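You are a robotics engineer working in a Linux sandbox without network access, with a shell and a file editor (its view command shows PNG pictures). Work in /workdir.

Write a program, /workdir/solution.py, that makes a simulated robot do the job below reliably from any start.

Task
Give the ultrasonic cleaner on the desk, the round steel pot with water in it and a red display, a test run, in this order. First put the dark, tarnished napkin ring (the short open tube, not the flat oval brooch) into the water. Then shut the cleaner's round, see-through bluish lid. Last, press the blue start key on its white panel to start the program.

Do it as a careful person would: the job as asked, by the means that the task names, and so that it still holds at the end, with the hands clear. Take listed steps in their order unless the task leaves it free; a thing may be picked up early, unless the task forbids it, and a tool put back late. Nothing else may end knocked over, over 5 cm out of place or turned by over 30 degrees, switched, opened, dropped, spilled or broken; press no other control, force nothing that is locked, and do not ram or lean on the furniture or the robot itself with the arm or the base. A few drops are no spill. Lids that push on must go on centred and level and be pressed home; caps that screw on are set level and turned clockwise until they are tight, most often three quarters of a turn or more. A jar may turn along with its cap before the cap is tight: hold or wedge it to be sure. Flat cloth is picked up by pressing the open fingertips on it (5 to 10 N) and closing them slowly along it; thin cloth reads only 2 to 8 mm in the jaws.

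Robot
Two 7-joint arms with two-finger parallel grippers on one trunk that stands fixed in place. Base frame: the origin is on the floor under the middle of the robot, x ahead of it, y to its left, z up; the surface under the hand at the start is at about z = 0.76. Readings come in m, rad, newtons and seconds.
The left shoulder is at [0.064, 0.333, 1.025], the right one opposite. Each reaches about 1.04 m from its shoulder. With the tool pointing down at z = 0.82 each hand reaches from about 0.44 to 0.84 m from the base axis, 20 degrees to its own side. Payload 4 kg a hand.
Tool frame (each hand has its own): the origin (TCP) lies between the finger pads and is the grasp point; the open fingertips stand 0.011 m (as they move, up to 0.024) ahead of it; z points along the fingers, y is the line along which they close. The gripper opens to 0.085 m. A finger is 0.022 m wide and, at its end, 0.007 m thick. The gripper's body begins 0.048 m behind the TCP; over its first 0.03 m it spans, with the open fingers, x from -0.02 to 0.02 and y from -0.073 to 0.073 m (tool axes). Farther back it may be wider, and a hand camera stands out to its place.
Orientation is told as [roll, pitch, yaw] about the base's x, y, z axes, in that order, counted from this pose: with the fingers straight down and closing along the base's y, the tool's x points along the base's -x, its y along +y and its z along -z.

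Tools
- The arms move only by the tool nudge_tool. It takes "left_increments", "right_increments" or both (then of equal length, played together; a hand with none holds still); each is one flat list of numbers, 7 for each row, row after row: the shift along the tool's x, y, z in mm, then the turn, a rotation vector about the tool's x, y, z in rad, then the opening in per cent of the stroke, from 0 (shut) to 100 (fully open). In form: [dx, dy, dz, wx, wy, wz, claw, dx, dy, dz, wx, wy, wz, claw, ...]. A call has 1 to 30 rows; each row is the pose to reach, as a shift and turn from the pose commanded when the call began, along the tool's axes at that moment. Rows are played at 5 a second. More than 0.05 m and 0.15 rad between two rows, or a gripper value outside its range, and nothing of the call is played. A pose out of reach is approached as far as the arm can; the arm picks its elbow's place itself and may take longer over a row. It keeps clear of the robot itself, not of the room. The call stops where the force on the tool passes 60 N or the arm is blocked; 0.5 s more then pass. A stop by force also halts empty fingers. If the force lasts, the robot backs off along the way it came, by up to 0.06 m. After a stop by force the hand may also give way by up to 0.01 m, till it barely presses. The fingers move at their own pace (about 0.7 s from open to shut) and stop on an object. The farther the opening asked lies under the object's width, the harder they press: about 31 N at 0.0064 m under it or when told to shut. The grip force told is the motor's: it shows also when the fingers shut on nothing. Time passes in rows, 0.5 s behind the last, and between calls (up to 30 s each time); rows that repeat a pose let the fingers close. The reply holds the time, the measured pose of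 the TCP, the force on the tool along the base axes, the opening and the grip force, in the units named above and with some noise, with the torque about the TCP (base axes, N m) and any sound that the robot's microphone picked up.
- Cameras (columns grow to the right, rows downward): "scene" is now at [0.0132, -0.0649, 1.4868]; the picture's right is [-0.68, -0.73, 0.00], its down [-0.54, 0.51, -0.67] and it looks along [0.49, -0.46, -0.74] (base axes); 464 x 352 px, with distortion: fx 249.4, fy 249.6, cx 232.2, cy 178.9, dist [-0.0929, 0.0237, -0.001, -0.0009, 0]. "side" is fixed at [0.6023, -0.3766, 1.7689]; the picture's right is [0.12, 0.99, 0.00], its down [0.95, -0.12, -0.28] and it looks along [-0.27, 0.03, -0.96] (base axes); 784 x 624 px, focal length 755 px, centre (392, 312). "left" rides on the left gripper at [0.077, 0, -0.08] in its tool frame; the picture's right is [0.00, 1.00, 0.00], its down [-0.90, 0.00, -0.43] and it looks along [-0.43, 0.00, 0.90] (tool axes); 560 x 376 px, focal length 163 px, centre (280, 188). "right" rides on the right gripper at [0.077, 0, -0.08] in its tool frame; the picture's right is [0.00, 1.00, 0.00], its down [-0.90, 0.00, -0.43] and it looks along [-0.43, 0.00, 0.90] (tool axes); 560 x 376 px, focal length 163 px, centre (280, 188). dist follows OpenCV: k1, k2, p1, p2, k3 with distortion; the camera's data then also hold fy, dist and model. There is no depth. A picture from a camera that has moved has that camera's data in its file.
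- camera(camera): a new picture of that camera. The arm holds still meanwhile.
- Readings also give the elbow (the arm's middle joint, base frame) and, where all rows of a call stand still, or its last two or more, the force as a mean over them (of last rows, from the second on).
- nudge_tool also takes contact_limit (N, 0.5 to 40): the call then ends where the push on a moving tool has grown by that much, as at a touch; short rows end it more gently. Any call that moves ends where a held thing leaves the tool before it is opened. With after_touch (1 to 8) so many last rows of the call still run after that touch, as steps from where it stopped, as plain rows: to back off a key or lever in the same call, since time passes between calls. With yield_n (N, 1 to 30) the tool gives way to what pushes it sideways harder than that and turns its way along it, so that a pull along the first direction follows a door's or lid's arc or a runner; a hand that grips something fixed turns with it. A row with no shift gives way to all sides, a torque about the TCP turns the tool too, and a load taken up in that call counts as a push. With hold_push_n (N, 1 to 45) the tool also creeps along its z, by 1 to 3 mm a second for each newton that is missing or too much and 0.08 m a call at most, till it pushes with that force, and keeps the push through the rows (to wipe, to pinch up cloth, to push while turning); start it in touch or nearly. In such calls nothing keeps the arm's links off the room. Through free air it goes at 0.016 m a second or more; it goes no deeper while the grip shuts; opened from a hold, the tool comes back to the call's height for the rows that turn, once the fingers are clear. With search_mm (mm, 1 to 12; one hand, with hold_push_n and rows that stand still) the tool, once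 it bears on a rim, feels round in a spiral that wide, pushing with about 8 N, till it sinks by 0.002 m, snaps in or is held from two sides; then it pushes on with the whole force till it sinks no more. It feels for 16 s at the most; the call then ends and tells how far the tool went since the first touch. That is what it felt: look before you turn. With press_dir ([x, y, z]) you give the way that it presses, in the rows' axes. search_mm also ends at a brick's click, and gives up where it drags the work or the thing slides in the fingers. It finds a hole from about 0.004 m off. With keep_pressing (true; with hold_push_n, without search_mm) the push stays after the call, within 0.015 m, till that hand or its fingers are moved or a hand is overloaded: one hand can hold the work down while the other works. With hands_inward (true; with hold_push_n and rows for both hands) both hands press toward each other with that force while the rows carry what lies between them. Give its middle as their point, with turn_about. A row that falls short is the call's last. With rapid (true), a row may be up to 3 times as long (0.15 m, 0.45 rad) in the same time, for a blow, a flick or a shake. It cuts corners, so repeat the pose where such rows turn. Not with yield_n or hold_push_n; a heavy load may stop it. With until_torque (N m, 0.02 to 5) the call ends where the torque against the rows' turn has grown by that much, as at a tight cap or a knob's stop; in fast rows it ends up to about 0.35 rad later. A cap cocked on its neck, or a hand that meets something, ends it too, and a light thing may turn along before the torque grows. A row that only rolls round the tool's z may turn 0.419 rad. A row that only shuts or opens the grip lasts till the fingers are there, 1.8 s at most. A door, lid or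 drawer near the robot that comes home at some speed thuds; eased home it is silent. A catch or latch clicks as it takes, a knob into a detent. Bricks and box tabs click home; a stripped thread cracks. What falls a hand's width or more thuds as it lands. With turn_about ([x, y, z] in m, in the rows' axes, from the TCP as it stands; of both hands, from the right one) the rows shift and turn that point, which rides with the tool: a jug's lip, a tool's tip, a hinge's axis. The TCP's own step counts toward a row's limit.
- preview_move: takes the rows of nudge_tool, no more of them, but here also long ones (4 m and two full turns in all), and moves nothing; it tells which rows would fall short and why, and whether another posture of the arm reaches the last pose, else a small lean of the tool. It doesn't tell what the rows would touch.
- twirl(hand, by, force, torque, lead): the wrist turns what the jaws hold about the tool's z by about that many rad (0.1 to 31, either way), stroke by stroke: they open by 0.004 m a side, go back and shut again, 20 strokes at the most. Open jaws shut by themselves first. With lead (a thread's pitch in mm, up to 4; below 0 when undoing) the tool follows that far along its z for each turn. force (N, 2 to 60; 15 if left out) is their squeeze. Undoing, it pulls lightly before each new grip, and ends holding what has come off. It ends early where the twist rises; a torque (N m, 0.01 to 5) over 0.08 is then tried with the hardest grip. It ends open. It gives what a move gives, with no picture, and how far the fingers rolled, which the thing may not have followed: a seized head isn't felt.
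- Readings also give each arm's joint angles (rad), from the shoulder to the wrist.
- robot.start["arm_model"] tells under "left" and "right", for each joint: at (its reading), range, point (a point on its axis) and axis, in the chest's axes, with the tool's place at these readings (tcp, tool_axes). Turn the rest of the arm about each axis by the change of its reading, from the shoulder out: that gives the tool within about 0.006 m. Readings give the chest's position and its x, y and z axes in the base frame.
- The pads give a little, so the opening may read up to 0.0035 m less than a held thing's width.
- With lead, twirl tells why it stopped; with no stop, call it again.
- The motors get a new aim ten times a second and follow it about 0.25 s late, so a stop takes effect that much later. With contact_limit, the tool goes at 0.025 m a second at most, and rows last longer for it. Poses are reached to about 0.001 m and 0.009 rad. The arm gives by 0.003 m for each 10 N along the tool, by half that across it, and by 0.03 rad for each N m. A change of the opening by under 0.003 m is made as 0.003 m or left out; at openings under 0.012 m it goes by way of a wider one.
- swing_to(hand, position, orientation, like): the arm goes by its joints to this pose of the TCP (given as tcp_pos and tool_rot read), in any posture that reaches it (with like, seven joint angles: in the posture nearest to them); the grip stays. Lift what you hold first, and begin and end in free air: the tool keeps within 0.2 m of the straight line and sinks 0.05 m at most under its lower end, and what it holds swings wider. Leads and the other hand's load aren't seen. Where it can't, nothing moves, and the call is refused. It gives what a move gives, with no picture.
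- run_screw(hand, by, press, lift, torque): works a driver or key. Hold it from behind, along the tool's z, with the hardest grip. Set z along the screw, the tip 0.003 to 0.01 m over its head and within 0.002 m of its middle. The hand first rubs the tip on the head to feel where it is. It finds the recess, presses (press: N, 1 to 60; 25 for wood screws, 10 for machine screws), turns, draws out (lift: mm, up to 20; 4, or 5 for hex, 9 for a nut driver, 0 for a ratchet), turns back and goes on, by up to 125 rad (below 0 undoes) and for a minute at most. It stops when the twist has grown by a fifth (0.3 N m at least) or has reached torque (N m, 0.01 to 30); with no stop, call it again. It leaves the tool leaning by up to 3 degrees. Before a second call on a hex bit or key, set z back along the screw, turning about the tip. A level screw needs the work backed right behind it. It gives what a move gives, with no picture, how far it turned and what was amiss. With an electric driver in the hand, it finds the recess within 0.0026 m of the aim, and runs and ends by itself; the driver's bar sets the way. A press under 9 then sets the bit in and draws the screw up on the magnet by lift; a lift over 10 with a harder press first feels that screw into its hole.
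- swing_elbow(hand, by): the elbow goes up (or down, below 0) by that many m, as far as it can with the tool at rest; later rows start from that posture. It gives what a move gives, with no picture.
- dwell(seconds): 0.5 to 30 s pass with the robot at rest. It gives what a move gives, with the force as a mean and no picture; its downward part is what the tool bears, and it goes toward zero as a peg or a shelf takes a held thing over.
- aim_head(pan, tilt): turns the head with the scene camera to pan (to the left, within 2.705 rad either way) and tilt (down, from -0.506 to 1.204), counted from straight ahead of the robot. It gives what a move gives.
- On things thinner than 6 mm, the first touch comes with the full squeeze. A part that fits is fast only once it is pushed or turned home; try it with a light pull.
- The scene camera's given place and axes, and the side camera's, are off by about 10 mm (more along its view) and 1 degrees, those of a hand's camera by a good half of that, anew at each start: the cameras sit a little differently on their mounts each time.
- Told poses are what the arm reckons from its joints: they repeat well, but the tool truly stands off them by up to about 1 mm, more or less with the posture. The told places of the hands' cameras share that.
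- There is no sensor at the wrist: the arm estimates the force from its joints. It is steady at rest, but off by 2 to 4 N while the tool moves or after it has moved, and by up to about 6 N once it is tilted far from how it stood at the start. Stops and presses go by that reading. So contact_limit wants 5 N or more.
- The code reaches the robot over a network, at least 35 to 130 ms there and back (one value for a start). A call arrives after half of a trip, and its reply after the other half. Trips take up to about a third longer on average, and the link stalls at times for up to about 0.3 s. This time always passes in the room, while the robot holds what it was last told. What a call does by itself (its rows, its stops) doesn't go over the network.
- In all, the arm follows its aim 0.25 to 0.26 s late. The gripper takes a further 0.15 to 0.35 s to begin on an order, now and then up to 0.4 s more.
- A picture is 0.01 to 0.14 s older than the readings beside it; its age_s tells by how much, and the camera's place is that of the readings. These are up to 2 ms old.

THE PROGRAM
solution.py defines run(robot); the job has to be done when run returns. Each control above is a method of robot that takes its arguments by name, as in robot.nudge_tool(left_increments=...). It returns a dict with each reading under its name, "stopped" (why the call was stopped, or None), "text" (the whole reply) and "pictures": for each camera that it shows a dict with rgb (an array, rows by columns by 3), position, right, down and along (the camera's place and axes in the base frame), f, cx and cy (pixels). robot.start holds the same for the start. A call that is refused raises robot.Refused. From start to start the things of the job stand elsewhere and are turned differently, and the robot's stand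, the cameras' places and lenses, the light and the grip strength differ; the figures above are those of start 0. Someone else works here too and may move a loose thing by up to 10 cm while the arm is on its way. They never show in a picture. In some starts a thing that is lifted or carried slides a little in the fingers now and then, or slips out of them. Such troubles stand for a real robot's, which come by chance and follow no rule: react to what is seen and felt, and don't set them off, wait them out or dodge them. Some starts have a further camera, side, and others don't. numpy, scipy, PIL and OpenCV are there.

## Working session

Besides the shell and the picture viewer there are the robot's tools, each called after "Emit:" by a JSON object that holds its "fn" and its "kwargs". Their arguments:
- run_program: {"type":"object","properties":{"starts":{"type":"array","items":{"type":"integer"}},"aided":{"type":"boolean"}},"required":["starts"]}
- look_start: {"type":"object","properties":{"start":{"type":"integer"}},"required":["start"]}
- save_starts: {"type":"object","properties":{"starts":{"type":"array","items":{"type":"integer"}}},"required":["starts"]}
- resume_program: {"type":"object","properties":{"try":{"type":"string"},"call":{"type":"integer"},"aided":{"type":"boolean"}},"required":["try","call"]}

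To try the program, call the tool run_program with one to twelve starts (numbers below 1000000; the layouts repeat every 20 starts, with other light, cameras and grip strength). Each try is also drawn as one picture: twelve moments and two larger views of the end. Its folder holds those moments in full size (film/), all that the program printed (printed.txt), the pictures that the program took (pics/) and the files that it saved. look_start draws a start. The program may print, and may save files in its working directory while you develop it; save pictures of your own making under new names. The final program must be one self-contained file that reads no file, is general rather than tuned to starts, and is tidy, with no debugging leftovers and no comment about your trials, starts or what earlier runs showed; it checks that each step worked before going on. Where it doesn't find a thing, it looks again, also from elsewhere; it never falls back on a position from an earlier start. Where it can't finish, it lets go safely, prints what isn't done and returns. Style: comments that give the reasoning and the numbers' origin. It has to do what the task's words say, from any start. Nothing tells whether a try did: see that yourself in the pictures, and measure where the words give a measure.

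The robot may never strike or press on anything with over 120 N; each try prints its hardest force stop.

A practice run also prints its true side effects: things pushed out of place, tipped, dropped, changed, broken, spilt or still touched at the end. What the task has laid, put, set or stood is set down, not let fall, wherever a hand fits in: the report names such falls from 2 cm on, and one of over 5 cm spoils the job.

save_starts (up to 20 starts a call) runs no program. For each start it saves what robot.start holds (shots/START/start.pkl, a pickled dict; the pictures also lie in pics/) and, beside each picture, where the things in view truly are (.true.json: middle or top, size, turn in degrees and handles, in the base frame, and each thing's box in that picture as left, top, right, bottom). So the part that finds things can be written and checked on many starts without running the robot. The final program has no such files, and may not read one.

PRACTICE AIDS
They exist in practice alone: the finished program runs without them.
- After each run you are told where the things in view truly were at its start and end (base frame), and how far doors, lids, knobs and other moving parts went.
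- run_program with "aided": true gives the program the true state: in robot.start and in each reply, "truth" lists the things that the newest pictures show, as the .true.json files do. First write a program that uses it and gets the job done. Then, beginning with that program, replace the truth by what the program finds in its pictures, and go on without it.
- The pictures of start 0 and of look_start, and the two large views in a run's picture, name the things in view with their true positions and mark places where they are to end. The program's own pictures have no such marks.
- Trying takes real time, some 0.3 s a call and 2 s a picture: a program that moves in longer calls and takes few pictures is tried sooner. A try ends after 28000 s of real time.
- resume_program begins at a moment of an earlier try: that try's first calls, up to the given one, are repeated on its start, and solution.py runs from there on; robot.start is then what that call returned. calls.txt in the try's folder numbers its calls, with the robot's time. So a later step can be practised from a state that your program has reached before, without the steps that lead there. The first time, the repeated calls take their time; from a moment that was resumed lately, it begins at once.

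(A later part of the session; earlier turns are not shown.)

```bash
cd /workdir && sed -n 1,420p solution.py
```

```text
"""Test run of the ultrasonic cleaner: ring into the water, lid shut, start key pressed.

Everything is found with the hand cameras, as they alone come close enough and are always
there. Known shapes are fitted to their pictures, and each camera's mount is worked out anew
from pictures taken in several poses. Lengths are in m, angles in rad, places in the base frame.
"""
import itertools

import cv2
import numpy as np
from scipy.optimize import least_squares
from scipy.spatial.transform import Rotation

UP = np.array([0.0, 0.0, 1.0])
DESK = 0.76                 # the work surface, from the robot's description

# The cleaner, measured on the appliance. Places are (front, side, height): from the pot's
# axis toward the panel, along the panel toward the key's end, and over the desk.
RIM_IN, RIM_OUT, RIM_TOP = 0.058, 0.062, 0.125
TANK_FLOOR = 0.065
PANEL, PANEL_HALF = np.array([0.078, 0.0, 0.060]), np.array([0.016, 0.058])
KEY, KEY_HALF, KEY_HEIGHT = np.array([0.078, 0.032, 0.066]), np.array([0.010, 0.018]), 0.004
LAMP = np.array([0.094, 0.033, 0.034])
HINGE = np.array([-0.066, 0.0, 0.128])
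LID_MIDDLE, LID_RADIUS = 0.066, 0.064   # the first from the hinge
LID_OPEN = np.radians(105)              # its stop
KNOB_OUT, KNOB_OFF = 0.1066, 0.028      # the knob's head: from the hinge, and off the lid
KNOB_WIDTH = 0.018
BACK_ROOM = 0.19            # it stands with its back to the wall; its plug is this far behind

# The napkin ring and the bottle, measured likewise.
RING_IN, RING_OUT, RING_HEIGHT = 0.0185, 0.022, 0.025
BOTTLE_RADIUS, BOTTLE_TOP = 0.026, 0.128
CAP_RADIUS, CAP_HEIGHT = 0.0155, 0.009

# The robot, from its description and its arm model.
STROKE = 0.085
UPPER_ARM, FOREARM = 0.4208, 0.3144
HAND_LENGTH = 0.3095        # from the wrist's bend to the TCP
ARM_REACH = 0.715           # shoulder to wrist: 0.735 when straight, less a margin for the elbow
WRIST_BEND = 1.98           # that joint stops at 2.04
TWIST_RANGE = 2.7           # the last joint stops at 3.05
FINGER_HALF = 0.011
TRAVEL = DESK + 0.31        # a TCP this high takes the whole hand over the open lid (0.26)


class Unfinished(Exception):
    """A step could not be done; the text says why."""


# ---------------------------------------------------------------- geometry

def turn(vector):
    return Rotation.from_rotvec(vector).as_matrix()


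def heading(angle):
    return np.array([np.cos(angle), np.sin(angle), 0.0])


def bearing(vector):
    return np.arctan2(vector[1], vector[0])


def wrap(angle):
    return (angle + np.pi) % (2 * np.pi) - np.pi


def at_height(point, z):
    return np.array([point[0], point[1], z])


def unit(vectors):
    return vectors / np.linalg.norm(vectors, axis=-1, keepdims=True)


def square_to(axis):
    """Two unit vectors square to the axis and to each other."""
    one = unit(np.cross(axis, np.eye(3)[np.argmin(abs(axis))]))
    return np.array([one, unit(np.cross(axis, one))])


def circle(axis, count):
    angles = np.arange(count) * 2 * np.pi / count
    return np.column_stack([np.cos(angles), np.sin(angles)]) @ square_to(axis)


def tube(middle, axis, radius, length):
    return np.concatenate([middle + radius * circle(axis, 24) + end * length / 2 * axis for end in (1, -1)])


def tool_axes(camera_side, lean):
    """Fingers down, the camera toward the given bearing; then the fingers are swung
    toward the level vector `lean` by its length."""
    return turn(np.cross(lean, UP)) @ turn(camera_side * UP) @ np.diag([1.0, -1.0, -1.0])


def side_and_lean(axes):
    """The reverse of tool_axes."""
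    level = at_height(axes[:, 2], 0.0)
    lean = level / max(np.linalg.norm(level), 1e-9) * np.arccos(np.clip(-axes[2, 2], -1, 1))
    return bearing(turn(np.cross(UP, lean)) @ axes[:, 0]), lean


def wrist_of(pos, axes):
    return pos - HAND_LENGTH * axes[:, 2]


def tip_ahead(opening):
    """The fingers swing on 0.0575 m links, so their tips run from 0.011 to 0.024 ahead of the TCP."""
    return np.sqrt(0.0575 ** 2 - (opening / 2 - 0.0055) ** 2) - 0.033


class Cleaner:
    """Where the cleaner stands, which way its panel faces, and how far its lid is open."""

    def __init__(self, x, y, facing, lid=LID_OPEN):
        self.pose, self.lid = np.array([x, y, facing]), lid
        self.foot, self.axes = np.array([x, y, DESK]), turn(facing * UP)
        self.front, self.side = self.axes[:, 0], self.axes[:, 1]

    def place(self, local):
        return self.foot + np.asarray(local) @ self.axes.T

    def local(self, points):
        return (points - self.foot) @ self.axes


class Ring:
    """The napkin ring's middle, and its axis, counted toward its upper end."""

    def __init__(self, middle, axis):
        self.middle, self.axis = middle, unit(axis if axis[2] >= 0 else -axis)
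        self.foot = middle - RING_HEIGHT / 2 * self.axis
        self.lying = self.axis[2] < 0.6


def lid_axes(angle):
    """In the cleaner's axes: from the hinge along the lid, along the hinge, and out of the lid's top."""
    return turn([0.0, -angle, 0.0])


# ---------------------------------------------------------------- the arms

class Arm:
    """One arm, moved by poses in the base frame, with its camera."""

    TOLD_ZERO = np.diag([-1.0, 1.0, -1.0])      # the tool's axes when tool_rot reads zero

    def __init__(self, robot, hand):
        self.robot, self.hand = robot, hand
        self.sign = 1 if hand == "left" else -1
        self.shoulder = np.array([0.06, 0.33 * self.sign, 1.025])
        self.mount = np.zeros(6)    # the camera's true shift and turn from its told pose
        self.calibrated = False
        self.views = []
        self.aimed_opening = STROKE
        self.note(robot.start)

    def note(self, reply):
        self.pos = np.array(reply[self.hand + "_tcp_pos"])
        told = Rotation.from_euler("xyz", reply[self.hand + "_tool_rot"])
        self.axes = told.as_matrix() @ self.TOLD_ZERO
        self.opening = reply[self.hand + "_gripper_width"]
        return reply

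    def outward(self, pos):
        return bearing(pos - self.shoulder)

    def twist(self, pos, axes):
        """The camera's bearing from 'away from the shoulder': about what the last joint reads."""
        return wrap(side_and_lean(axes)[0] - self.outward(pos))

    def stretch(self, pos, axes):
        return np.linalg.norm(wrist_of(pos, axes) - self.shoulder)

    def elbow_room(self, pos, axes):
        """By how much the wrist stays out of the space over the shoulder, where the arm folds up."""
        return np.linalg.norm((wrist_of(pos, axes) - self.shoulder)[:2]) - 0.25

    def reaches(self, pos, axes):
        return self.stretch(pos, axes) < ARM_REACH and self.upright(pos, axes)[5] < WRIST_BEND

    def within_reach(self, pos, axes):
        """The axes, leant away from the shoulder as little as it takes to reach pos."""
        step = turn(0.01 * np.cross(heading(self.outward(pos)), UP))
        while not self.reaches(pos, axes) and axes[2, 2] < -0.3:
            axes = step @ axes
        return axes

    def posed(self, pos, twist, lean=(0.0, 0.0, 0.0)):
        return self.within_reach(pos, tool_axes(self.outward(pos) + twist, np.asarray(lean)))

    def line(self, start, end, step=0.03, turn_step=0.1):
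        """Poses along a straight line. The twist is run through as a number, so that the
        wrist never takes the short way round into its stop."""
        (p0, a0), (p1, a1) = start, end
        t0, t1 = self.twist(p0, a0), self.twist(p1, a1)
        l0, l1 = side_and_lean(a0)[1], side_and_lean(a1)[1]
        swing = abs(t1 - t0) + abs(wrap(self.outward(p1) - self.outward(p0))) + np.linalg.norm(l1 - l0)
        count = int(np.ceil(max(np.linalg.norm(p1 - p0) / step, swing / turn_step, 1)))
        poses = []
        for t in np.arange(1, count + 1) / count:
            pos = p0 + t * (p1 - p0)
            poses.append((pos, self.posed(pos, t0 + t * (t1 - t0), l0 + t * (l1 - l0))))
        return poses

    def play(self, poses, **options):
        """Runs through the poses, 30 rows to a call, up to the first stop; gives the last reply."""
        claw = 100 * self.aimed_opening / STROKE
        for first in range(0, len(poses), 30):
            rows = []
            for pos, axes in poses[first:first + 30]:
                rows += [*(1000 * (pos - self.pos) @ self.axes),
                         *Rotation.from_matrix(self.axes.T @ axes).as_rotvec(), claw]
            increments = {self.hand + "_increments": [float(value) for value in rows]}
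            reply = self.note(self.robot.nudge_tool(**increments, **options))
            if reply["stopped"]:
                break
        return reply

    def go(self, pos, axes=None, step=0.03, **options):
        end = pos, self.axes if axes is None else axes
        return self.play(self.line((self.pos, self.axes), end, step), **options)

    def grip(self, opening):
        self.aimed_opening = opening
        claw = float(100 * opening / STROKE)
        self.note(self.robot.nudge_tool(**{self.hand + "_increments": [0.0] * 6 + [claw]}))

    def holding(self):
        return self.aimed_opening == 0 and self.opening > 0.003     # empty jaws shut to zero

    def upright(self, pos, axes):
        """The joint angles for this pose with the elbow straight over the line from shoulder to wrist."""
        wrist = wrist_of(pos, axes) - self.shoulder
        span = min(np.linalg.norm(wrist), UPPER_ARM + FOREARM)
        bend = np.arccos(np.clip((span ** 2 - UPPER_ARM ** 2 - FOREARM ** 2) / (2 * UPPER_ARM * FOREARM), -1, 1))
        tilt = (np.arctan2(np.hypot(*wrist[:2]), wrist[2])
                - np.arctan2(FOREARM * np.sin(bend), UPPER_ARM + FOREARM * np.cos(bend)))
        forearm = turn(bearing(wrist) * UP) @ turn([0.0, tilt + bend, 0.0])
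        roll, nod, spin = Rotation.from_matrix(forearm.T @ axes @ turn(np.pi * UP)).as_euler("ZYZ")
        if abs(roll) > 2.2:     # bend the wrist the other way rather than spin the forearm round
            roll, nod, spin = wrap(roll + np.pi), -nod, wrap(spin + np.pi)
        return np.array([-self.sign * bearing(wrist), tilt, 0.0, bend, self.sign * roll, nod, self.sign * spin])

    def swing(self, pos, axes):
        """A move by the joints, into the elbow-up posture."""
        told = Rotation.from_matrix(axes @ self.TOLD_ZERO).as_euler("xyz")
        try:
            return self.note(self.robot.swing_to(hand=self.hand, position=pos.tolist(), orientation=told.tolist(),
                                                 like=self.upright(pos, axes).tolist()))
        except self.robot.Refused:
            return self.go(pos, axes)

    def cross(self, pos, axes, hop=0.25):
        """Through free air; tells whether it got there. Over a long run of rows the elbow would
        wander out toward the wall, so it goes by the joints, in hops that keep near the line."""
        for pose in self.line((self.pos, self.axes), (pos, axes), hop, 8 * hop):
            if self.swing(*pose)["stopped"]:
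                return False
        return np.linalg.norm(self.pos - pos) < 0.01

    def rise(self, z=TRAVEL):
        if self.pos[2] < z - 0.005:
            self.go(at_height(self.pos, z))

    def travel(self, pos, axes):
        """Up, then across over everything on the desk."""
        self.rise()
        return self.cross(pos, axes)

    def over(self, pos, axes):
        """To travel height straight above this pose."""
        above = at_height(pos, max(TRAVEL, pos[2]))
        return self.travel(above, self.within_reach(above, axes))

    def perch(self, way, twist=0.0, lean=0.15):
        """High up with the upper arm upright, `way` outward from straight ahead of its shoulder."""
        ahead = heading(self.sign * way)
        pos = at_height(self.shoulder + (0.3 + HAND_LENGTH * np.sin(lean)) * ahead, DESK + 0.39)
        return self.travel(pos, tool_axes(twist, lean * ahead))

    def aimed(self, target, standpoint, twist):
        """The pose at travel height, over the standpoint or as far toward it as the arm reaches,
        that shows the target in the middle of the rows that the fingers leave free."""
        for back in np.arange(0.0, 0.6, 0.01):
            pos = at_height(standpoint, TRAVEL) - back * heading(self.outward(standpoint))
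            camera_side = self.outward(pos) + twist
            sight = target - 0.05 * heading(camera_side) - pos
            axes = tool_axes(camera_side, np.arctan2(np.hypot(*sight[:2]), -sight[2]) * heading(bearing(sight)))
            if self.reaches(pos, axes):
                break
        return pos, axes

    def look(self):
        self.views.append(View(self.robot.camera(camera=self.hand)["pictures"][self.hand], self))
        return self.views[-1]

# ---------------------------------------------------------------- seeing

LIGHT, BLUE, OLIVE = range(3)
LEVEL = np.eye(3)[:2]
PALM_ROW = 265              # the knuckles and the palm fill the picture from about this row down


class View:
    """A hand camera's picture. It is read in logarithms, so that differences between two
    places depend neither on the brightness nor on the colour cast."""

    def __init__(self, picture, arm):
        self.arm, self.focal = arm, picture["f"]
        self.middle = np.array([picture["cx"], picture["cy"]]) - 0.5
        self.told_place = np.array(picture["position"])
        told_axes = np.column_stack([picture[name] for name in ("right", "down", "along")])
        self.told_axes = Rotation.from_matrix(told_axes).as_matrix()
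        self.before = next((old for old in arm.views if np.linalg.norm(old.told_place - self.told_place) < 0.03
                            and np.linalg.norm(old.told_axes - self.told_axes) < 0.2), None)
        # The 10 keeps the grain of dark parts from counting as colour.
        r, g, b = np.log(cv2.GaussianBlur(picture["rgb"].astype(np.float32), (0, 0), 0.6) + 10).transpose(2, 0, 1)
        self.tones = np.dstack([(r + g + b) / 3, b - r, 2 * g - r - b])
        self.tones[PALM_ROW:] = np.nan
        margin = 0.006 if arm.calibrated else 0.012
        for *ball, radius in hand_balls(arm.opening)[:FINGER_BALLS]:
            centre = arm.pos + arm.axes @ ball
            depth = (centre - self.told_place) @ picture["along"]
            if depth > 0.05:
                cv2.circle(self.tones, tuple(int(value) for value in self.pixels(centre)),
                           int(self.focal * (radius + margin) / depth), (np.nan,) * 3, -1)

    @property
    def eye(self):
        return self.told_place + self.told_axes @ self.arm.mount[:3]

    def pixels(self, points):
        seen = (points - self.eye) @ (self.told_axes @ turn(self.arm.mount[3:]))
        return seen[..., :2] / np.maximum(seen[..., 2:], 1e-6) * self.focal + self.middle

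    def sample(self, points):
        """The tones at a rows-by-columns array of points; NaN where they are not in view."""
        pixels = np.clip(self.pixels(points), -10, 1e4).astype(np.float32)
        return cv2.remap(self.tones, pixels, None, cv2.INTER_LINEAR, borderValue=(np.nan,) * 3)

    def steps(self, inner, outer, shifts):
        """For each shift, by how much the tones at the inner points exceed those at the outer ones."""
        return self.sample(shifts[:, None] + inner) - self.sample(shifts[:, None] + outer)

    def silhouette(self, corners, count=32):
        """Points round the outline that a convex thing shows from here, and the way out at each."""
        middle = corners.mean(axis=0)
        sight, rays = middle - self.eye, corners - self.eye
        plane = square_to(sight)
        flat = rays @ plane.T * (sight @ sight / (rays @ sight))[:, None]
        hull = cv2.convexHull(flat.astype(np.float32), clockwise=False)[:, 0]
        sides = np.roll(hull, -1, axis=0) - hull
        ends = np.cumsum(np.linalg.norm(sides, axis=1))
        along = (np.arange(count) + 0.5) / count * ends[-1]
        which = np.searchsorted(ends, along)
        ways = unit(sides[which])
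        points = hull[which] + sides[which] - ways * (ends[which] - along)[:, None]
        return middle + points @ plane, (ways[:, ::-1] * [1, -1]) @ plane


def level_grid(middle, half, pitch):
    ticks = np.arange(-half, half + pitch / 2, pitch)
    x, y = np.meshgrid(ticks, ticks)
    return middle + np.dstack([x, y, np.zeros_like(x)])


def vote(steps, full, least=0.6):
    """How clearly, from -1 to 1, the steps along the last axis rise. None counts for much more
    than one of size `full`, so a glint cannot lead. Those out of view are left out, or count as
    zero once less than the share `least` is in view."""
    count = np.isfinite(steps).sum(axis=-1)
    return np.nansum(np.tanh(steps / full), axis=-1) / np.maximum(count, least * steps.shape[-1])


def climb(score, start, step):
    """Moves to the best of the neighbouring guesses until none is better."""
    moves = np.array(list(itertools.product((0, -1, 1), repeat=len(start)))) * step
    best = np.array(start, dtype=float)
    for _ in range(12):
        scores = score(best + moves)
        best += moves[scores.argmax()]
        if scores.argmax() == 0:
            break
    return best, scores.max()


def blue_spots(view, z, count):
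    """Places at this height that are bluer than what is round them, the size of the key or the cap."""
    grid = level_grid(at_height(view.eye, z), 0.6, 0.004)
    blue = view.sample(grid)[..., BLUE]
    known = np.nan_to_num(blue)
    spot = (cv2.GaussianBlur(known, (0, 0), 1.5) - cv2.GaussianBlur(known, (0, 0), 5)) * np.isfinite(blue)
    peaks = (spot == cv2.dilate(spot, np.ones((7, 7)))) & (spot > 0)
    return grid[peaks][np.argsort(-spot[peaks])[:count]]


def box_outline(middle, half):
    """Points round a level rectangle, and the way out of it at each."""
    along = np.linspace(-0.7, 0.7, 5)
    ways = np.repeat([heading(side * np.pi / 2) for side in range(4)], len(along), axis=0)
    return middle + (ways + np.cross(UP, ways) * np.tile(along, 4)[:, None]) * [*half, 0.0], ways


def round_outline(middle, axis, radius):
    ways = circle(axis, 36)
    return middle + radius * ways, ways


def lid_outline(angle):
    along, _, off = lid_axes(angle).T
    return round_outline(HINGE + LID_MIDDLE * along, off, LID_RADIUS)


def outline_score(views, poses, outline, tone, gap):
    """For each pose (x, y, facing): how clearly the tone is higher just inside the outline than outside."""
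    points, ways = outline
    axes = Rotation.from_rotvec(poses[:, 2:] * UP).as_matrix().transpose(0, 2, 1)
```

```bash
cd /workdir && sed -n 420,800p solution.py
```

```text
    axes = Rotation.from_rotvec(poses[:, 2:] * UP).as_matrix().transpose(0, 2, 1)
    feet = np.column_stack([poses[:, :2], np.full(len(poses), DESK)])
    inner, outer = (points - gap * ways) @ axes, (points + gap * ways) @ axes
    return vote(np.hstack([view.steps(inner, outer, feet)[..., tone] for view in views]), 0.6, 0.4)


def spot_cleaner(views):
    """The cleaner, wherever it is, and how well it fits: each blue spot is tried as its key, facing
    every way. Key, lid and steel are bluer than what is round them, and the panel is lighter."""
    def score(shown, poses, lid):
        outlines = [(box_outline(KEY, KEY_HALF), BLUE), (box_outline(PANEL, PANEL_HALF), LIGHT),
                    (round_outline(RIM_TOP * UP, UP, RIM_OUT), BLUE), (lid_outline(lid), BLUE)]
        return np.mean([outline_score(shown, poses, *outline, 0.007) for outline in outlines], axis=0)

    facings = np.radians(np.arange(0, 360, 6))
    key_from_axis = Rotation.from_rotvec(facings[:, None] * UP).apply(KEY)[:, :2]
    guesses = []
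    for view, lid in itertools.product(views, (LID_OPEN, 0.0)):
        for spot in blue_spots(view, DESK + KEY[2], 10):
            poses = np.column_stack([spot[:2] - key_from_axis, facings])
            scores = score([view], poses, lid)
            guesses.append((scores.max(), poses[scores.argmax()], lid))
    best = None, 0.0
    for _, pose, lid in sorted(guesses, key=lambda guess: -guess[0])[:8]:
        for step in (0.004, 0.001):
            pose, fit = climb(lambda poses: score(views, poses, lid), pose, step * np.array([1, 1, 10]))
        if fit > best[1]:
            best = Cleaner(*pose, lid), fit
    return best


def spot_lid(views, cleaner):
    """The cleaner with its lid at the angle where the blue disc is seen best. That tells the angle
    to about 6 degrees, so the two stops stand for the angles next to them."""
    angles = np.radians([0, *range(12, 94, 3), np.degrees(LID_OPEN)])
    scores = [outline_score(views, cleaner.pose[None], lid_outline(angle), BLUE, 0.006)[0] for angle in angles]
    return Cleaner(*cleaner.pose, angles[np.argmax(scores)])


def spot_bottle(views):
    """The bottle, by its round blue cap, or None."""
    cap = round_outline((BOTTLE_TOP - CAP_HEIGHT / 2) * UP, UP, CAP_RADIUS)

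    def score(places):
        return outline_score(views, np.column_stack([places, np.zeros(len(places))]), cap, BLUE, 0.008)

    fits = [climb(score, spot[:2], 0.002) for view in views for spot in blue_spots(view, DESK + BOTTLE_TOP, 4)]
    place, fit = max(fits, key=lambda entry: entry[1], default=(None, 0.0))
    return at_height(place, DESK) if fit > 0.55 else None


def landmarks(cleaner, bottle):
    """The corners of the parts that show clearly from all sides."""
    along, _, off = (cleaner.axes @ lid_axes(cleaner.lid)).T
    box = np.array(list(itertools.product((-1, 1), (-1, 1), (-1, 0))))
    marks = {"key": cleaner.place(KEY + box * [*KEY_HALF, KEY_HEIGHT]),
             "lid": tube(cleaner.place(HINGE) + LID_MIDDLE * along, off, LID_RADIUS, 0.004),
             "rim": tube(cleaner.place(RIM_TOP * UP), UP, RIM_OUT, 0.0)}
    if bottle is not None:
        marks["cap"] = tube(bottle + (BOTTLE_TOP - CAP_HEIGHT / 2) * UP, UP, CAP_RADIUS, CAP_HEIGHT)
    return marks


def sighting(view, name, corners, gaps):
    """The pixel at which a landmark's middle truly shows, or None. The gaps are in pixels."""
    middle = corners.mean(axis=0)
    if not np.isfinite(view.sample(middle[None, None])).all() and name != "rim":
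        return None
    plane, shift = square_to(middle - view.eye), np.zeros(2)
    for gap in np.array(gaps) * np.linalg.norm(middle - view.eye) / view.focal:
        if name == "rim":       # a bright line; the others are blue shapes
            points, ways = round_outline(middle, UP, (RIM_IN + RIM_OUT) / 2)
            reach = (2 * gap + 0.002) * ways
            inner, outer, tone = np.vstack([points, points]), np.vstack([points - reach, points + reach]), LIGHT
        else:
            points, ways = view.silhouette(corners)
            inner, outer, tone = points - gap * ways, points + gap * ways, BLUE
        for step in (gap / 2, gap / 8):
            shift, fit = climb(lambda shifts: vote(view.steps(inner, outer, shifts @ plane)[..., tone], 0.6, 0.8),
                               shift, step)
    return view.pixels(middle + shift @ plane) if fit > 0.2 else None


def fit_cleaner(views, cleaner, bottle):
    """The cleaner and the bottle fitted to their landmarks' sightings, and how many sightings agree.
    A camera's mount, told some 5 mm and half a degree off, is fitted along the first time: only
    with the true one do the sightings from all sides meet."""
    arm = views[0].arm
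    start = np.concatenate([arm.mount, cleaner.pose, np.zeros(2) if bottle is None else bottle[:2]])
    mount_leeway = np.repeat([0.005, 0.008], 3) * (0.01 if arm.calibrated else 1.0)
    leeway = np.concatenate([mount_leeway, [0.02, 0.02, 0.1, 0.02, 0.02]])

    def things(values):
        arm.mount = values[:6]
        return Cleaner(*values[6:9], cleaner.lid), None if bottle is None else at_height(values[9:], DESK)

    def misses(values):
        """In pixels; a sighting is good to about 0.3 of one, which sets the weight of the start."""
        middles = {name: corners.mean(axis=0) for name, corners in landmarks(*things(values)).items()}
        return np.concatenate([0.3 * (values - start) / leeway]
                              + [view.pixels(middles[name]) - pixel for view, name, pixel in seen])

    values = start
    for gaps in ((3.0, 1.5), (2.0, 1.0), (1.0,)):
        seen = [(view, name, sighting(view, name, corners, gaps))
                for name, corners in landmarks(*things(values)).items() for view in views]
        seen = [entry for entry in seen if entry[2] is not None]
        values = least_squares(misses, values, loss="cauchy", f_scale=gaps[-1] / 2, x_scale=leeway).x
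    off = np.linalg.norm(misses(values)[len(start):].reshape(-1, 2), axis=1)
    return *things(values), sum(miss < 2.0 for miss, (_, name, _) in zip(off, seen) if name != "cap")


# A standing ring scores 0.55 or more, a lying one 0.4, and bare desk about 0.2.
GOOD_FIT, FAIR_FIT = 0.45, 0.33


def ring_score(views, ring, gap, shifts):
    """How well the ring fits, shifted by each of the shifts. Its outline is more olive than wood
    and yellower than anything grey or green; its end is lighter than its bore."""
    total = weight = 0.0
    ways = circle(ring.axis, 24)
    for view in views:
        points, outward = view.silhouette(tube(ring.middle, ring.axis, RING_OUT, RING_HEIGHT))
        edge = view.steps(points - 0.002 * outward, points + gap * outward, shifts)
        facing = ring.axis @ unit(view.eye - ring.middle)
        end = ring.middle + np.sign(facing) * RING_HEIGHT / 2 * ring.axis
        bore = view.steps(end + (RING_IN + RING_OUT) / 2 * ways, end + (RING_IN - gap) * ways, shifts)
        total = total + vote(np.maximum(edge[..., OLIVE], -edge[..., BLUE]), 0.25)
        total = total + abs(facing) * vote(bore[..., LIGHT], 0.5)
        weight += 1 + abs(facing)
    return total / weight


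def move_ring(views, ring, ways=LEVEL, hinges=()):
    """The ring shifted along these ways and turned about these hinges to where it fits best, and how well."""
    def shifted(hinge):
        axis = turn(step / RING_HEIGHT * 2 * hinge) @ ring.axis
        shift, fit = climb(lambda shifts: ring_score(views, Ring(ring.middle, axis), gap, shifts @ ways),
                           np.zeros(len(ways)), step)
        return Ring(ring.middle + shift @ ways, axis), fit

    turns = [np.zeros(3)] + [sense * hinge for hinge in hinges for sense in (-1, 1)]
    for gap in (0.005, 0.002):
        for step in (gap / 2, gap / 6):
            for _ in range(8):
                tries = [shifted(hinge) for hinge in turns]
                ring, fit = max(tries, key=lambda entry: entry[1])
                if ring is tries[0][0]:
                    break
    return ring, fit


def fit_ring(views, guesses, eye):
    """The ring as seen from several sides, and how well it fits. The guesses, made from `eye`, have
    it standing or lying level. A free pose is taken only where it fits clearly better, as when the
    ring has come down on something; the lifts tried run up to the panel's height."""
    def best(fits):
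        return max(fits, key=lambda entry: entry[1])

    def lifted(guess, lift):
        sight = eye - guess.middle
        return Ring(guess.middle + lift / sight[2] * sight, guess.axis)

    ring, fit = best(move_ring(views, guess, LEVEL, [UP] if guess.lying else []) for guess in guesses)
    free, _ = best(move_ring(views, lifted(guess, lift)) for guess in guesses for lift in (0.0, 0.015, 0.03, 0.06))
    free, free_fit = move_ring(views, free, np.eye(3), square_to(free.axis))
    lowest = tube(free.middle, free.axis, RING_OUT, RING_HEIGHT)[:, 2].min()
    return (free, free_fit) if free_fit > fit + 0.08 and lowest > DESK - 0.005 else (ring, fit)


def is_new(view, ring):
    """Whether the colour at the ring differs from that in the first picture from the same pose,
    however the two are shifted within 6 mm. Grain and shadows make up to 0.14, the ring 0.2 to 0.4."""
    if view.before is None:
        return False
    wall = tube(ring.middle, ring.axis, RING_IN, RING_HEIGHT / 2)[None]
    shifts = level_grid(np.zeros(3), 0.006, 0.002).reshape(-1, 1, 3)
    change = np.nan_to_num(view.sample(wall) - view.before.sample(wall + shifts))
    return np.median(np.linalg.norm(change[..., [BLUE, OLIVE]], axis=-1), axis=1).min() > 0.16


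def spot_rings(view, cleaner):
    """The two likeliest places of the ring, on the desk or in the pot, each as its likely poses.
    On its side it shows no bore and is like many small things, so it counts only where it is new."""
    shifts = level_grid(np.zeros(3), 0.04, 0.004).reshape(-1, 3)
    tiles = [*level_grid(np.array([0.16, -0.16, 0.0]), 0.4, 0.08).reshape(-1, 3), TANK_FLOOR * UP]
    poses = [(RING_HEIGHT / 2, UP)]
    if view.before is not None:
        poses += [(RING_OUT, heading(way)) for way in np.arange(6) * np.pi / 6]
    found = []
    for tile, (height, axis) in itertools.product(cleaner.place(tiles), poses):
        if cleaner.local(tile)[0] > -BACK_ROOM and np.isfinite(view.sample(tile + shifts[None])).any():
            scores = ring_score([view], Ring(tile + height * UP, axis), 0.005, shifts)
            ring = Ring(tile + height * UP + shifts[scores.argmax()], axis)
            if scores.max() > FAIR_FIT and is_new(view, ring):
                found.append((scores.max() + 1, ring))      # ahead of all that was there before
            elif scores.max() > GOOD_FIT and not ring.lying:
                found.append((scores.max(), ring))
    places = []
    for _, ring in sorted(found, key=lambda entry: -entry[0]):
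        same = [place for place in places if np.linalg.norm(place[0].middle - ring.middle) < 2 * RING_OUT]
        if same:
            same[0].append(ring)
        else:
            places.append([ring])
    return [place[:4] for place in places[:2]]


def ring_in_water(views, cleaner):
    """How clearly the ring shows in the pot: under the water it is a thin line, darker and
    browner than the steel on both sides of it."""
    ways = circle(UP, 24)
    shifts = level_grid(cleaner.place((TANK_FLOOR + RING_HEIGHT) * UP), RIM_IN - RING_OUT, 0.0015).reshape(-1, 3)
    shifts = shifts[np.linalg.norm(cleaner.local(shifts)[:, :2], axis=1) < RIM_IN - RING_OUT]
    line = (RING_IN + RING_OUT) / 2
    scores = []
    for view in views:
        dips = [view.steps((line + side) * ways, line * ways, shifts) @ [1.0, 1.0, 0.0] for side in (-0.006, 0.006)]
        scores.append(vote(np.minimum(*dips), 0.12, 0.8))
    return np.max(scores)


def lamp_glow(view, cleaner):
    """How much lighter the lamp is than the panel round it; it is a dark dot while it is off."""
    patch = level_grid(np.zeros(3), 0.009, 0.001)[..., [2, 0, 1]]
    light = view.sample(cleaner.place(LAMP + patch))[..., LIGHT]
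    return light.max() + light.min() - 2 * np.median(light)


def clutter(view, middle, span):
    """A cost from 0 to 2 for a patch of the desk: how unlike the desk within `span` of `middle` it looks."""
    desk = np.nanmedian(view.sample(level_grid(at_height(middle, DESK), span, 0.005)), axis=(0, 1))

    def cost(place, half):
        tones = view.sample(level_grid(at_height(place, DESK + 0.005), half, 0.004))
        return 2 * np.mean(np.nan_to_num(np.tanh(np.linalg.norm(tones - desk, axis=-1)), nan=0.5))

    return cost

# ---------------------------------------------------------------- keeping clear

FINGER_BALLS = 28


def hand_balls(opening):
    """The hand as balls (x, y, z, radius) in the tool's axes. The fingers' balls come first."""
    half, tip, part = opening / 2, tip_ahead(opening), opening / STROKE
    knuckle = np.array([half + 0.024, tip - 0.051])
    crank = np.array([0.056 + 0.007 * part, -0.064 - 0.023 * part])
    balls = []
    for x, y in itertools.product((-1, 1), repeat=2):
        balls += [(0.007 * x, (half + 0.004) * y, tip - back, 0.004) for back in (0.004, 0.018, 0.032)]
        for t in (0.0, 0.33, 0.67, 1.0):
            wide, along = knuckle + t * (crank - knuckle)
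            balls.append((0.009 * x, wide * y, along, 0.008))
    balls += [(0.0, 0.02 * y, -0.066, 0.021) for y in (-1, 0, 1)]                       # palm
    balls += [(0.0, 0.0, z, 0.04) for z in (-0.11, -0.13)]                              # flange
    balls += [(0.0, 0.0, z, 0.048) for z in (-0.17, -0.21, -0.26, -0.31)]               # wrist
    balls += [(0.082, 0.0, -0.09, 0.032)]                                               # camera
    balls += [(0.052, 0.025 * y, -0.165, 0.027) for y in (-1, 1)]                       # wrist's bulge
    return np.array(balls)


def outside(*excess):
    """Distance from a solid, given by how far a point lies beyond each of its bounds."""
    excess = np.array(excess)
    return np.linalg.norm(np.maximum(excess, 0), axis=0) + np.minimum(excess.max(axis=0), 0)


def clearance(poses, opening, cleaner, bottle, tips=True):
    """The least gap between the hand in these poses and the cleaner, the bottle and the wall."""
    balls = hand_balls(opening)
    if not tips:
        balls = balls[balls[:, 2] < 0]
    points = np.concatenate([pos + balls[:, :3] @ axes.T for pos, axes in poses])
    local = cleaner.local(points)
    front, side, height = local.T
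    radius = np.hypot(front, side)
    along, across, off = ((local - HINGE) @ lid_axes(cleaner.lid)).T
    gaps = [outside(radius - RIM_OUT, RIM_IN - radius, height - RIM_TOP),
            outside(*(abs(local - PANEL)[:, :2] - PANEL_HALF).T, height - KEY[2]),
            outside(np.hypot(along - LID_MIDDLE, across) - LID_RADIUS, abs(off) - 0.004),
            outside(np.hypot(along - KNOB_OUT, across) - KNOB_WIDTH / 2, -off, off - KNOB_OFF - 0.005),
            front + BACK_ROOM]
    if bottle is not None:
        gaps.append(outside(np.linalg.norm((points - bottle)[:, :2], axis=1) - BOTTLE_RADIUS, height - BOTTLE_TOP))
    return (np.min(gaps, axis=0) - np.tile(balls[:, 3], len(poses))).min()


def shaft(arm, pos, axes):
    """Poses on the way straight up from this one."""
    places = [pos + rise * UP for rise in (0.0, 0.015, 0.03, 0.05, 0.075, 0.1, 0.13, 0.16, 0.2)]
    return [(place, arm.within_reach(place, axes)) for place in places]


def lean_of(axes):
    return np.arccos(np.clip(-axes[2, 2], -1, 1))


def cheapest(arm, options, opening, cleaner, bottle, purpose, tips=True):
    """Of the options (cost, pos, axes), the best pose once the room on the way down to it is counted
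    in: the first 5 mm, which cover the errors of sight, weigh most, and more than 20 mm is no gain."""
    rated = []
    for cost, pos, axes in options:
        if arm.reaches(pos, axes) and abs(arm.twist(pos, axes)) < TWIST_RANGE:
            room = clearance(shaft(arm, pos, axes), opening, cleaner, bottle, tips)
            if room > 0.001:
                rated.append((cost - 100 * min(room, 0.005) - 80 * min(room, 0.02), pos, axes))
    if not rated:
        raise Unfinished("the hand has no room to " + purpose)
    return min(rated, key=lambda option: option[0])[1:]


# A standing ring is taken by its wall, one finger in its bore: round its outside the knuckles
# would spread as wide as the pot. The flat inner pad bears on its edges, BORE_TOUCH from the axis.
BORE_TOUCH = np.sqrt(RING_IN ** 2 - FINGER_HALF ** 2)
WALL_MIDDLE = (BORE_TOUCH + RING_OUT) / 2
WALL_OPENING = 0.028        # puts the inner finger in the middle of the bore
RELEASE_OPENING = 0.018     # frees the wall and still fits the pot
TIP_LIFT = 0.008            # fingertips over the ring's foot: a deep grip that spares the desk

# A lying ring is taken by its two ends, with the fingertips 6 mm short of its axis.
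ENDS_OPENING = RING_HEIGHT + 0.016
ENDS_AHEAD = tip_ahead(RING_HEIGHT) + 0.006
STAND_ROLL = np.radians(52)     # it tips onto its end from 30 degrees; the knuckles stay 2 cm up

TWISTS = np.radians(np.arange(-120, 121, 15))
LEANS = [np.zeros(3)] + [size * heading(way) for size in (0.2, 0.4) for way in np.arange(8) * np.pi / 4]


def plan_wall_grip(arm, ring, cleaner, bottle, clutter):
    """Most nearly along the ring's axis, and with bare desk under the outer finger."""
    tilt = -np.arccos(min(ring.axis[2], 1.0)) * heading(bearing(ring.axis))
    hold = (RING_HEIGHT - TIP_LIFT) / 2     # leaning fingers cross the wall's middle halfway down their hold
    options = []
    for twist, lean in itertools.product(TWISTS, LEANS):
        axes = arm.posed(ring.middle + 0.03 * UP, twist, tilt + lean)
        skew, askew = np.arccos(min(-axes[:, 2] @ ring.axis, 1.0)), axes[:, 1] @ ring.axis
        for side in (-1, 1):
            out = side * unit(axes[:, 1] - askew * ring.axis)
            pos = ring.foot + WALL_MIDDLE * out + (TIP_LIFT + hold) * ring.axis - (tip_ahead(0.01) - hold) * axes[:, 2]
            outer_tip = ring.foot + (WALL_MIDDLE + WALL_OPENING / 2 + 0.004) * out
            options.append((2 * skew + 2 * abs(askew) + 0.05 * abs(twist) + clutter(outer_tip, 0.008), pos, axes))
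    return cheapest(arm, options, WALL_OPENING, cleaner, bottle, "take the ring")


def plan_ends_grip(arm, ring, cleaner, bottle):
    """With the jaws' line most nearly along the ring's axis."""
    options = []
    for side, lean in itertools.product((-1, 1), LEANS):
        twist = wrap(bearing(ring.axis) + side * np.pi / 2 - arm.outward(ring.middle))
        axes = arm.posed(ring.middle + 0.045 * UP, twist, lean)
        askew = np.linalg.norm(np.cross(axes[:, 1], ring.axis))
        options.append((lean_of(axes) + 3 * askew + 0.05 * abs(twist), ring.middle - ENDS_AHEAD * axes[:, 2], axes))
    return cheapest(arm, options, ENDS_OPENING, cleaner, bottle, "take the fallen ring")


def plan_stand_up(arm, cleaner, bottle, clutter):
    """The pose that puts a ring, held by its ends, on bare desk before the cleaner, rolled so far
    that it will settle on one end. The wrist keeps off its shoulder and the wall, and stays
    well bent, since near straight the forearm would have to spin round."""
    height = RING_OUT * np.cos(STAND_ROLL) + RING_HEIGHT / 2 * np.sin(STAND_ROLL)
    options = []
    for spot in cleaner.place(level_grid(np.array([0.22, -0.08, height]), 0.075, 0.03).reshape(-1, 3)):
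        for off_outward, side in itertools.product(np.radians(np.arange(-90, 91, 30)), (-1, 1)):
            way = arm.outward(spot) + off_outward
            axes = tool_axes(way + side * np.pi / 2, STAND_ROLL * heading(way))
            pos = spot - ENDS_AHEAD * axes[:, 2]
            roll, nod = arm.upright(pos, axes)[4:6]
            if (arm.elbow_room(pos, axes) > 0.05 and cleaner.local(wrist_of(pos, axes))[0] > 0.1
                    and nod > 0.5 and abs(roll) < 1.8):
                turning = abs(arm.twist(pos, axes) - arm.twist(arm.pos, arm.axes))
                bareness = clutter(spot, 0.04) + clutter(spot - 0.06 * heading(way), 0.02)
                options.append((3 * bareness + 0.5 * abs(off_outward) + 0.1 * turning, pos, axes))
    return cheapest(arm, options, ENDS_OPENING, cleaner, bottle, "stand the ring up")


def plan_set_down(arm, held, cleaner, bottle):
    """The pose that stands the ring near the middle of the tank's floor; `held` is its foot in the tool's axes."""
    floor = cleaner.place([0.0, 0.0, TANK_FLOOR])
    shifts = [np.zeros(3)] + [size * heading(way) for size in (0.008, 0.015) for way in np.arange(12) * np.pi / 6]
```

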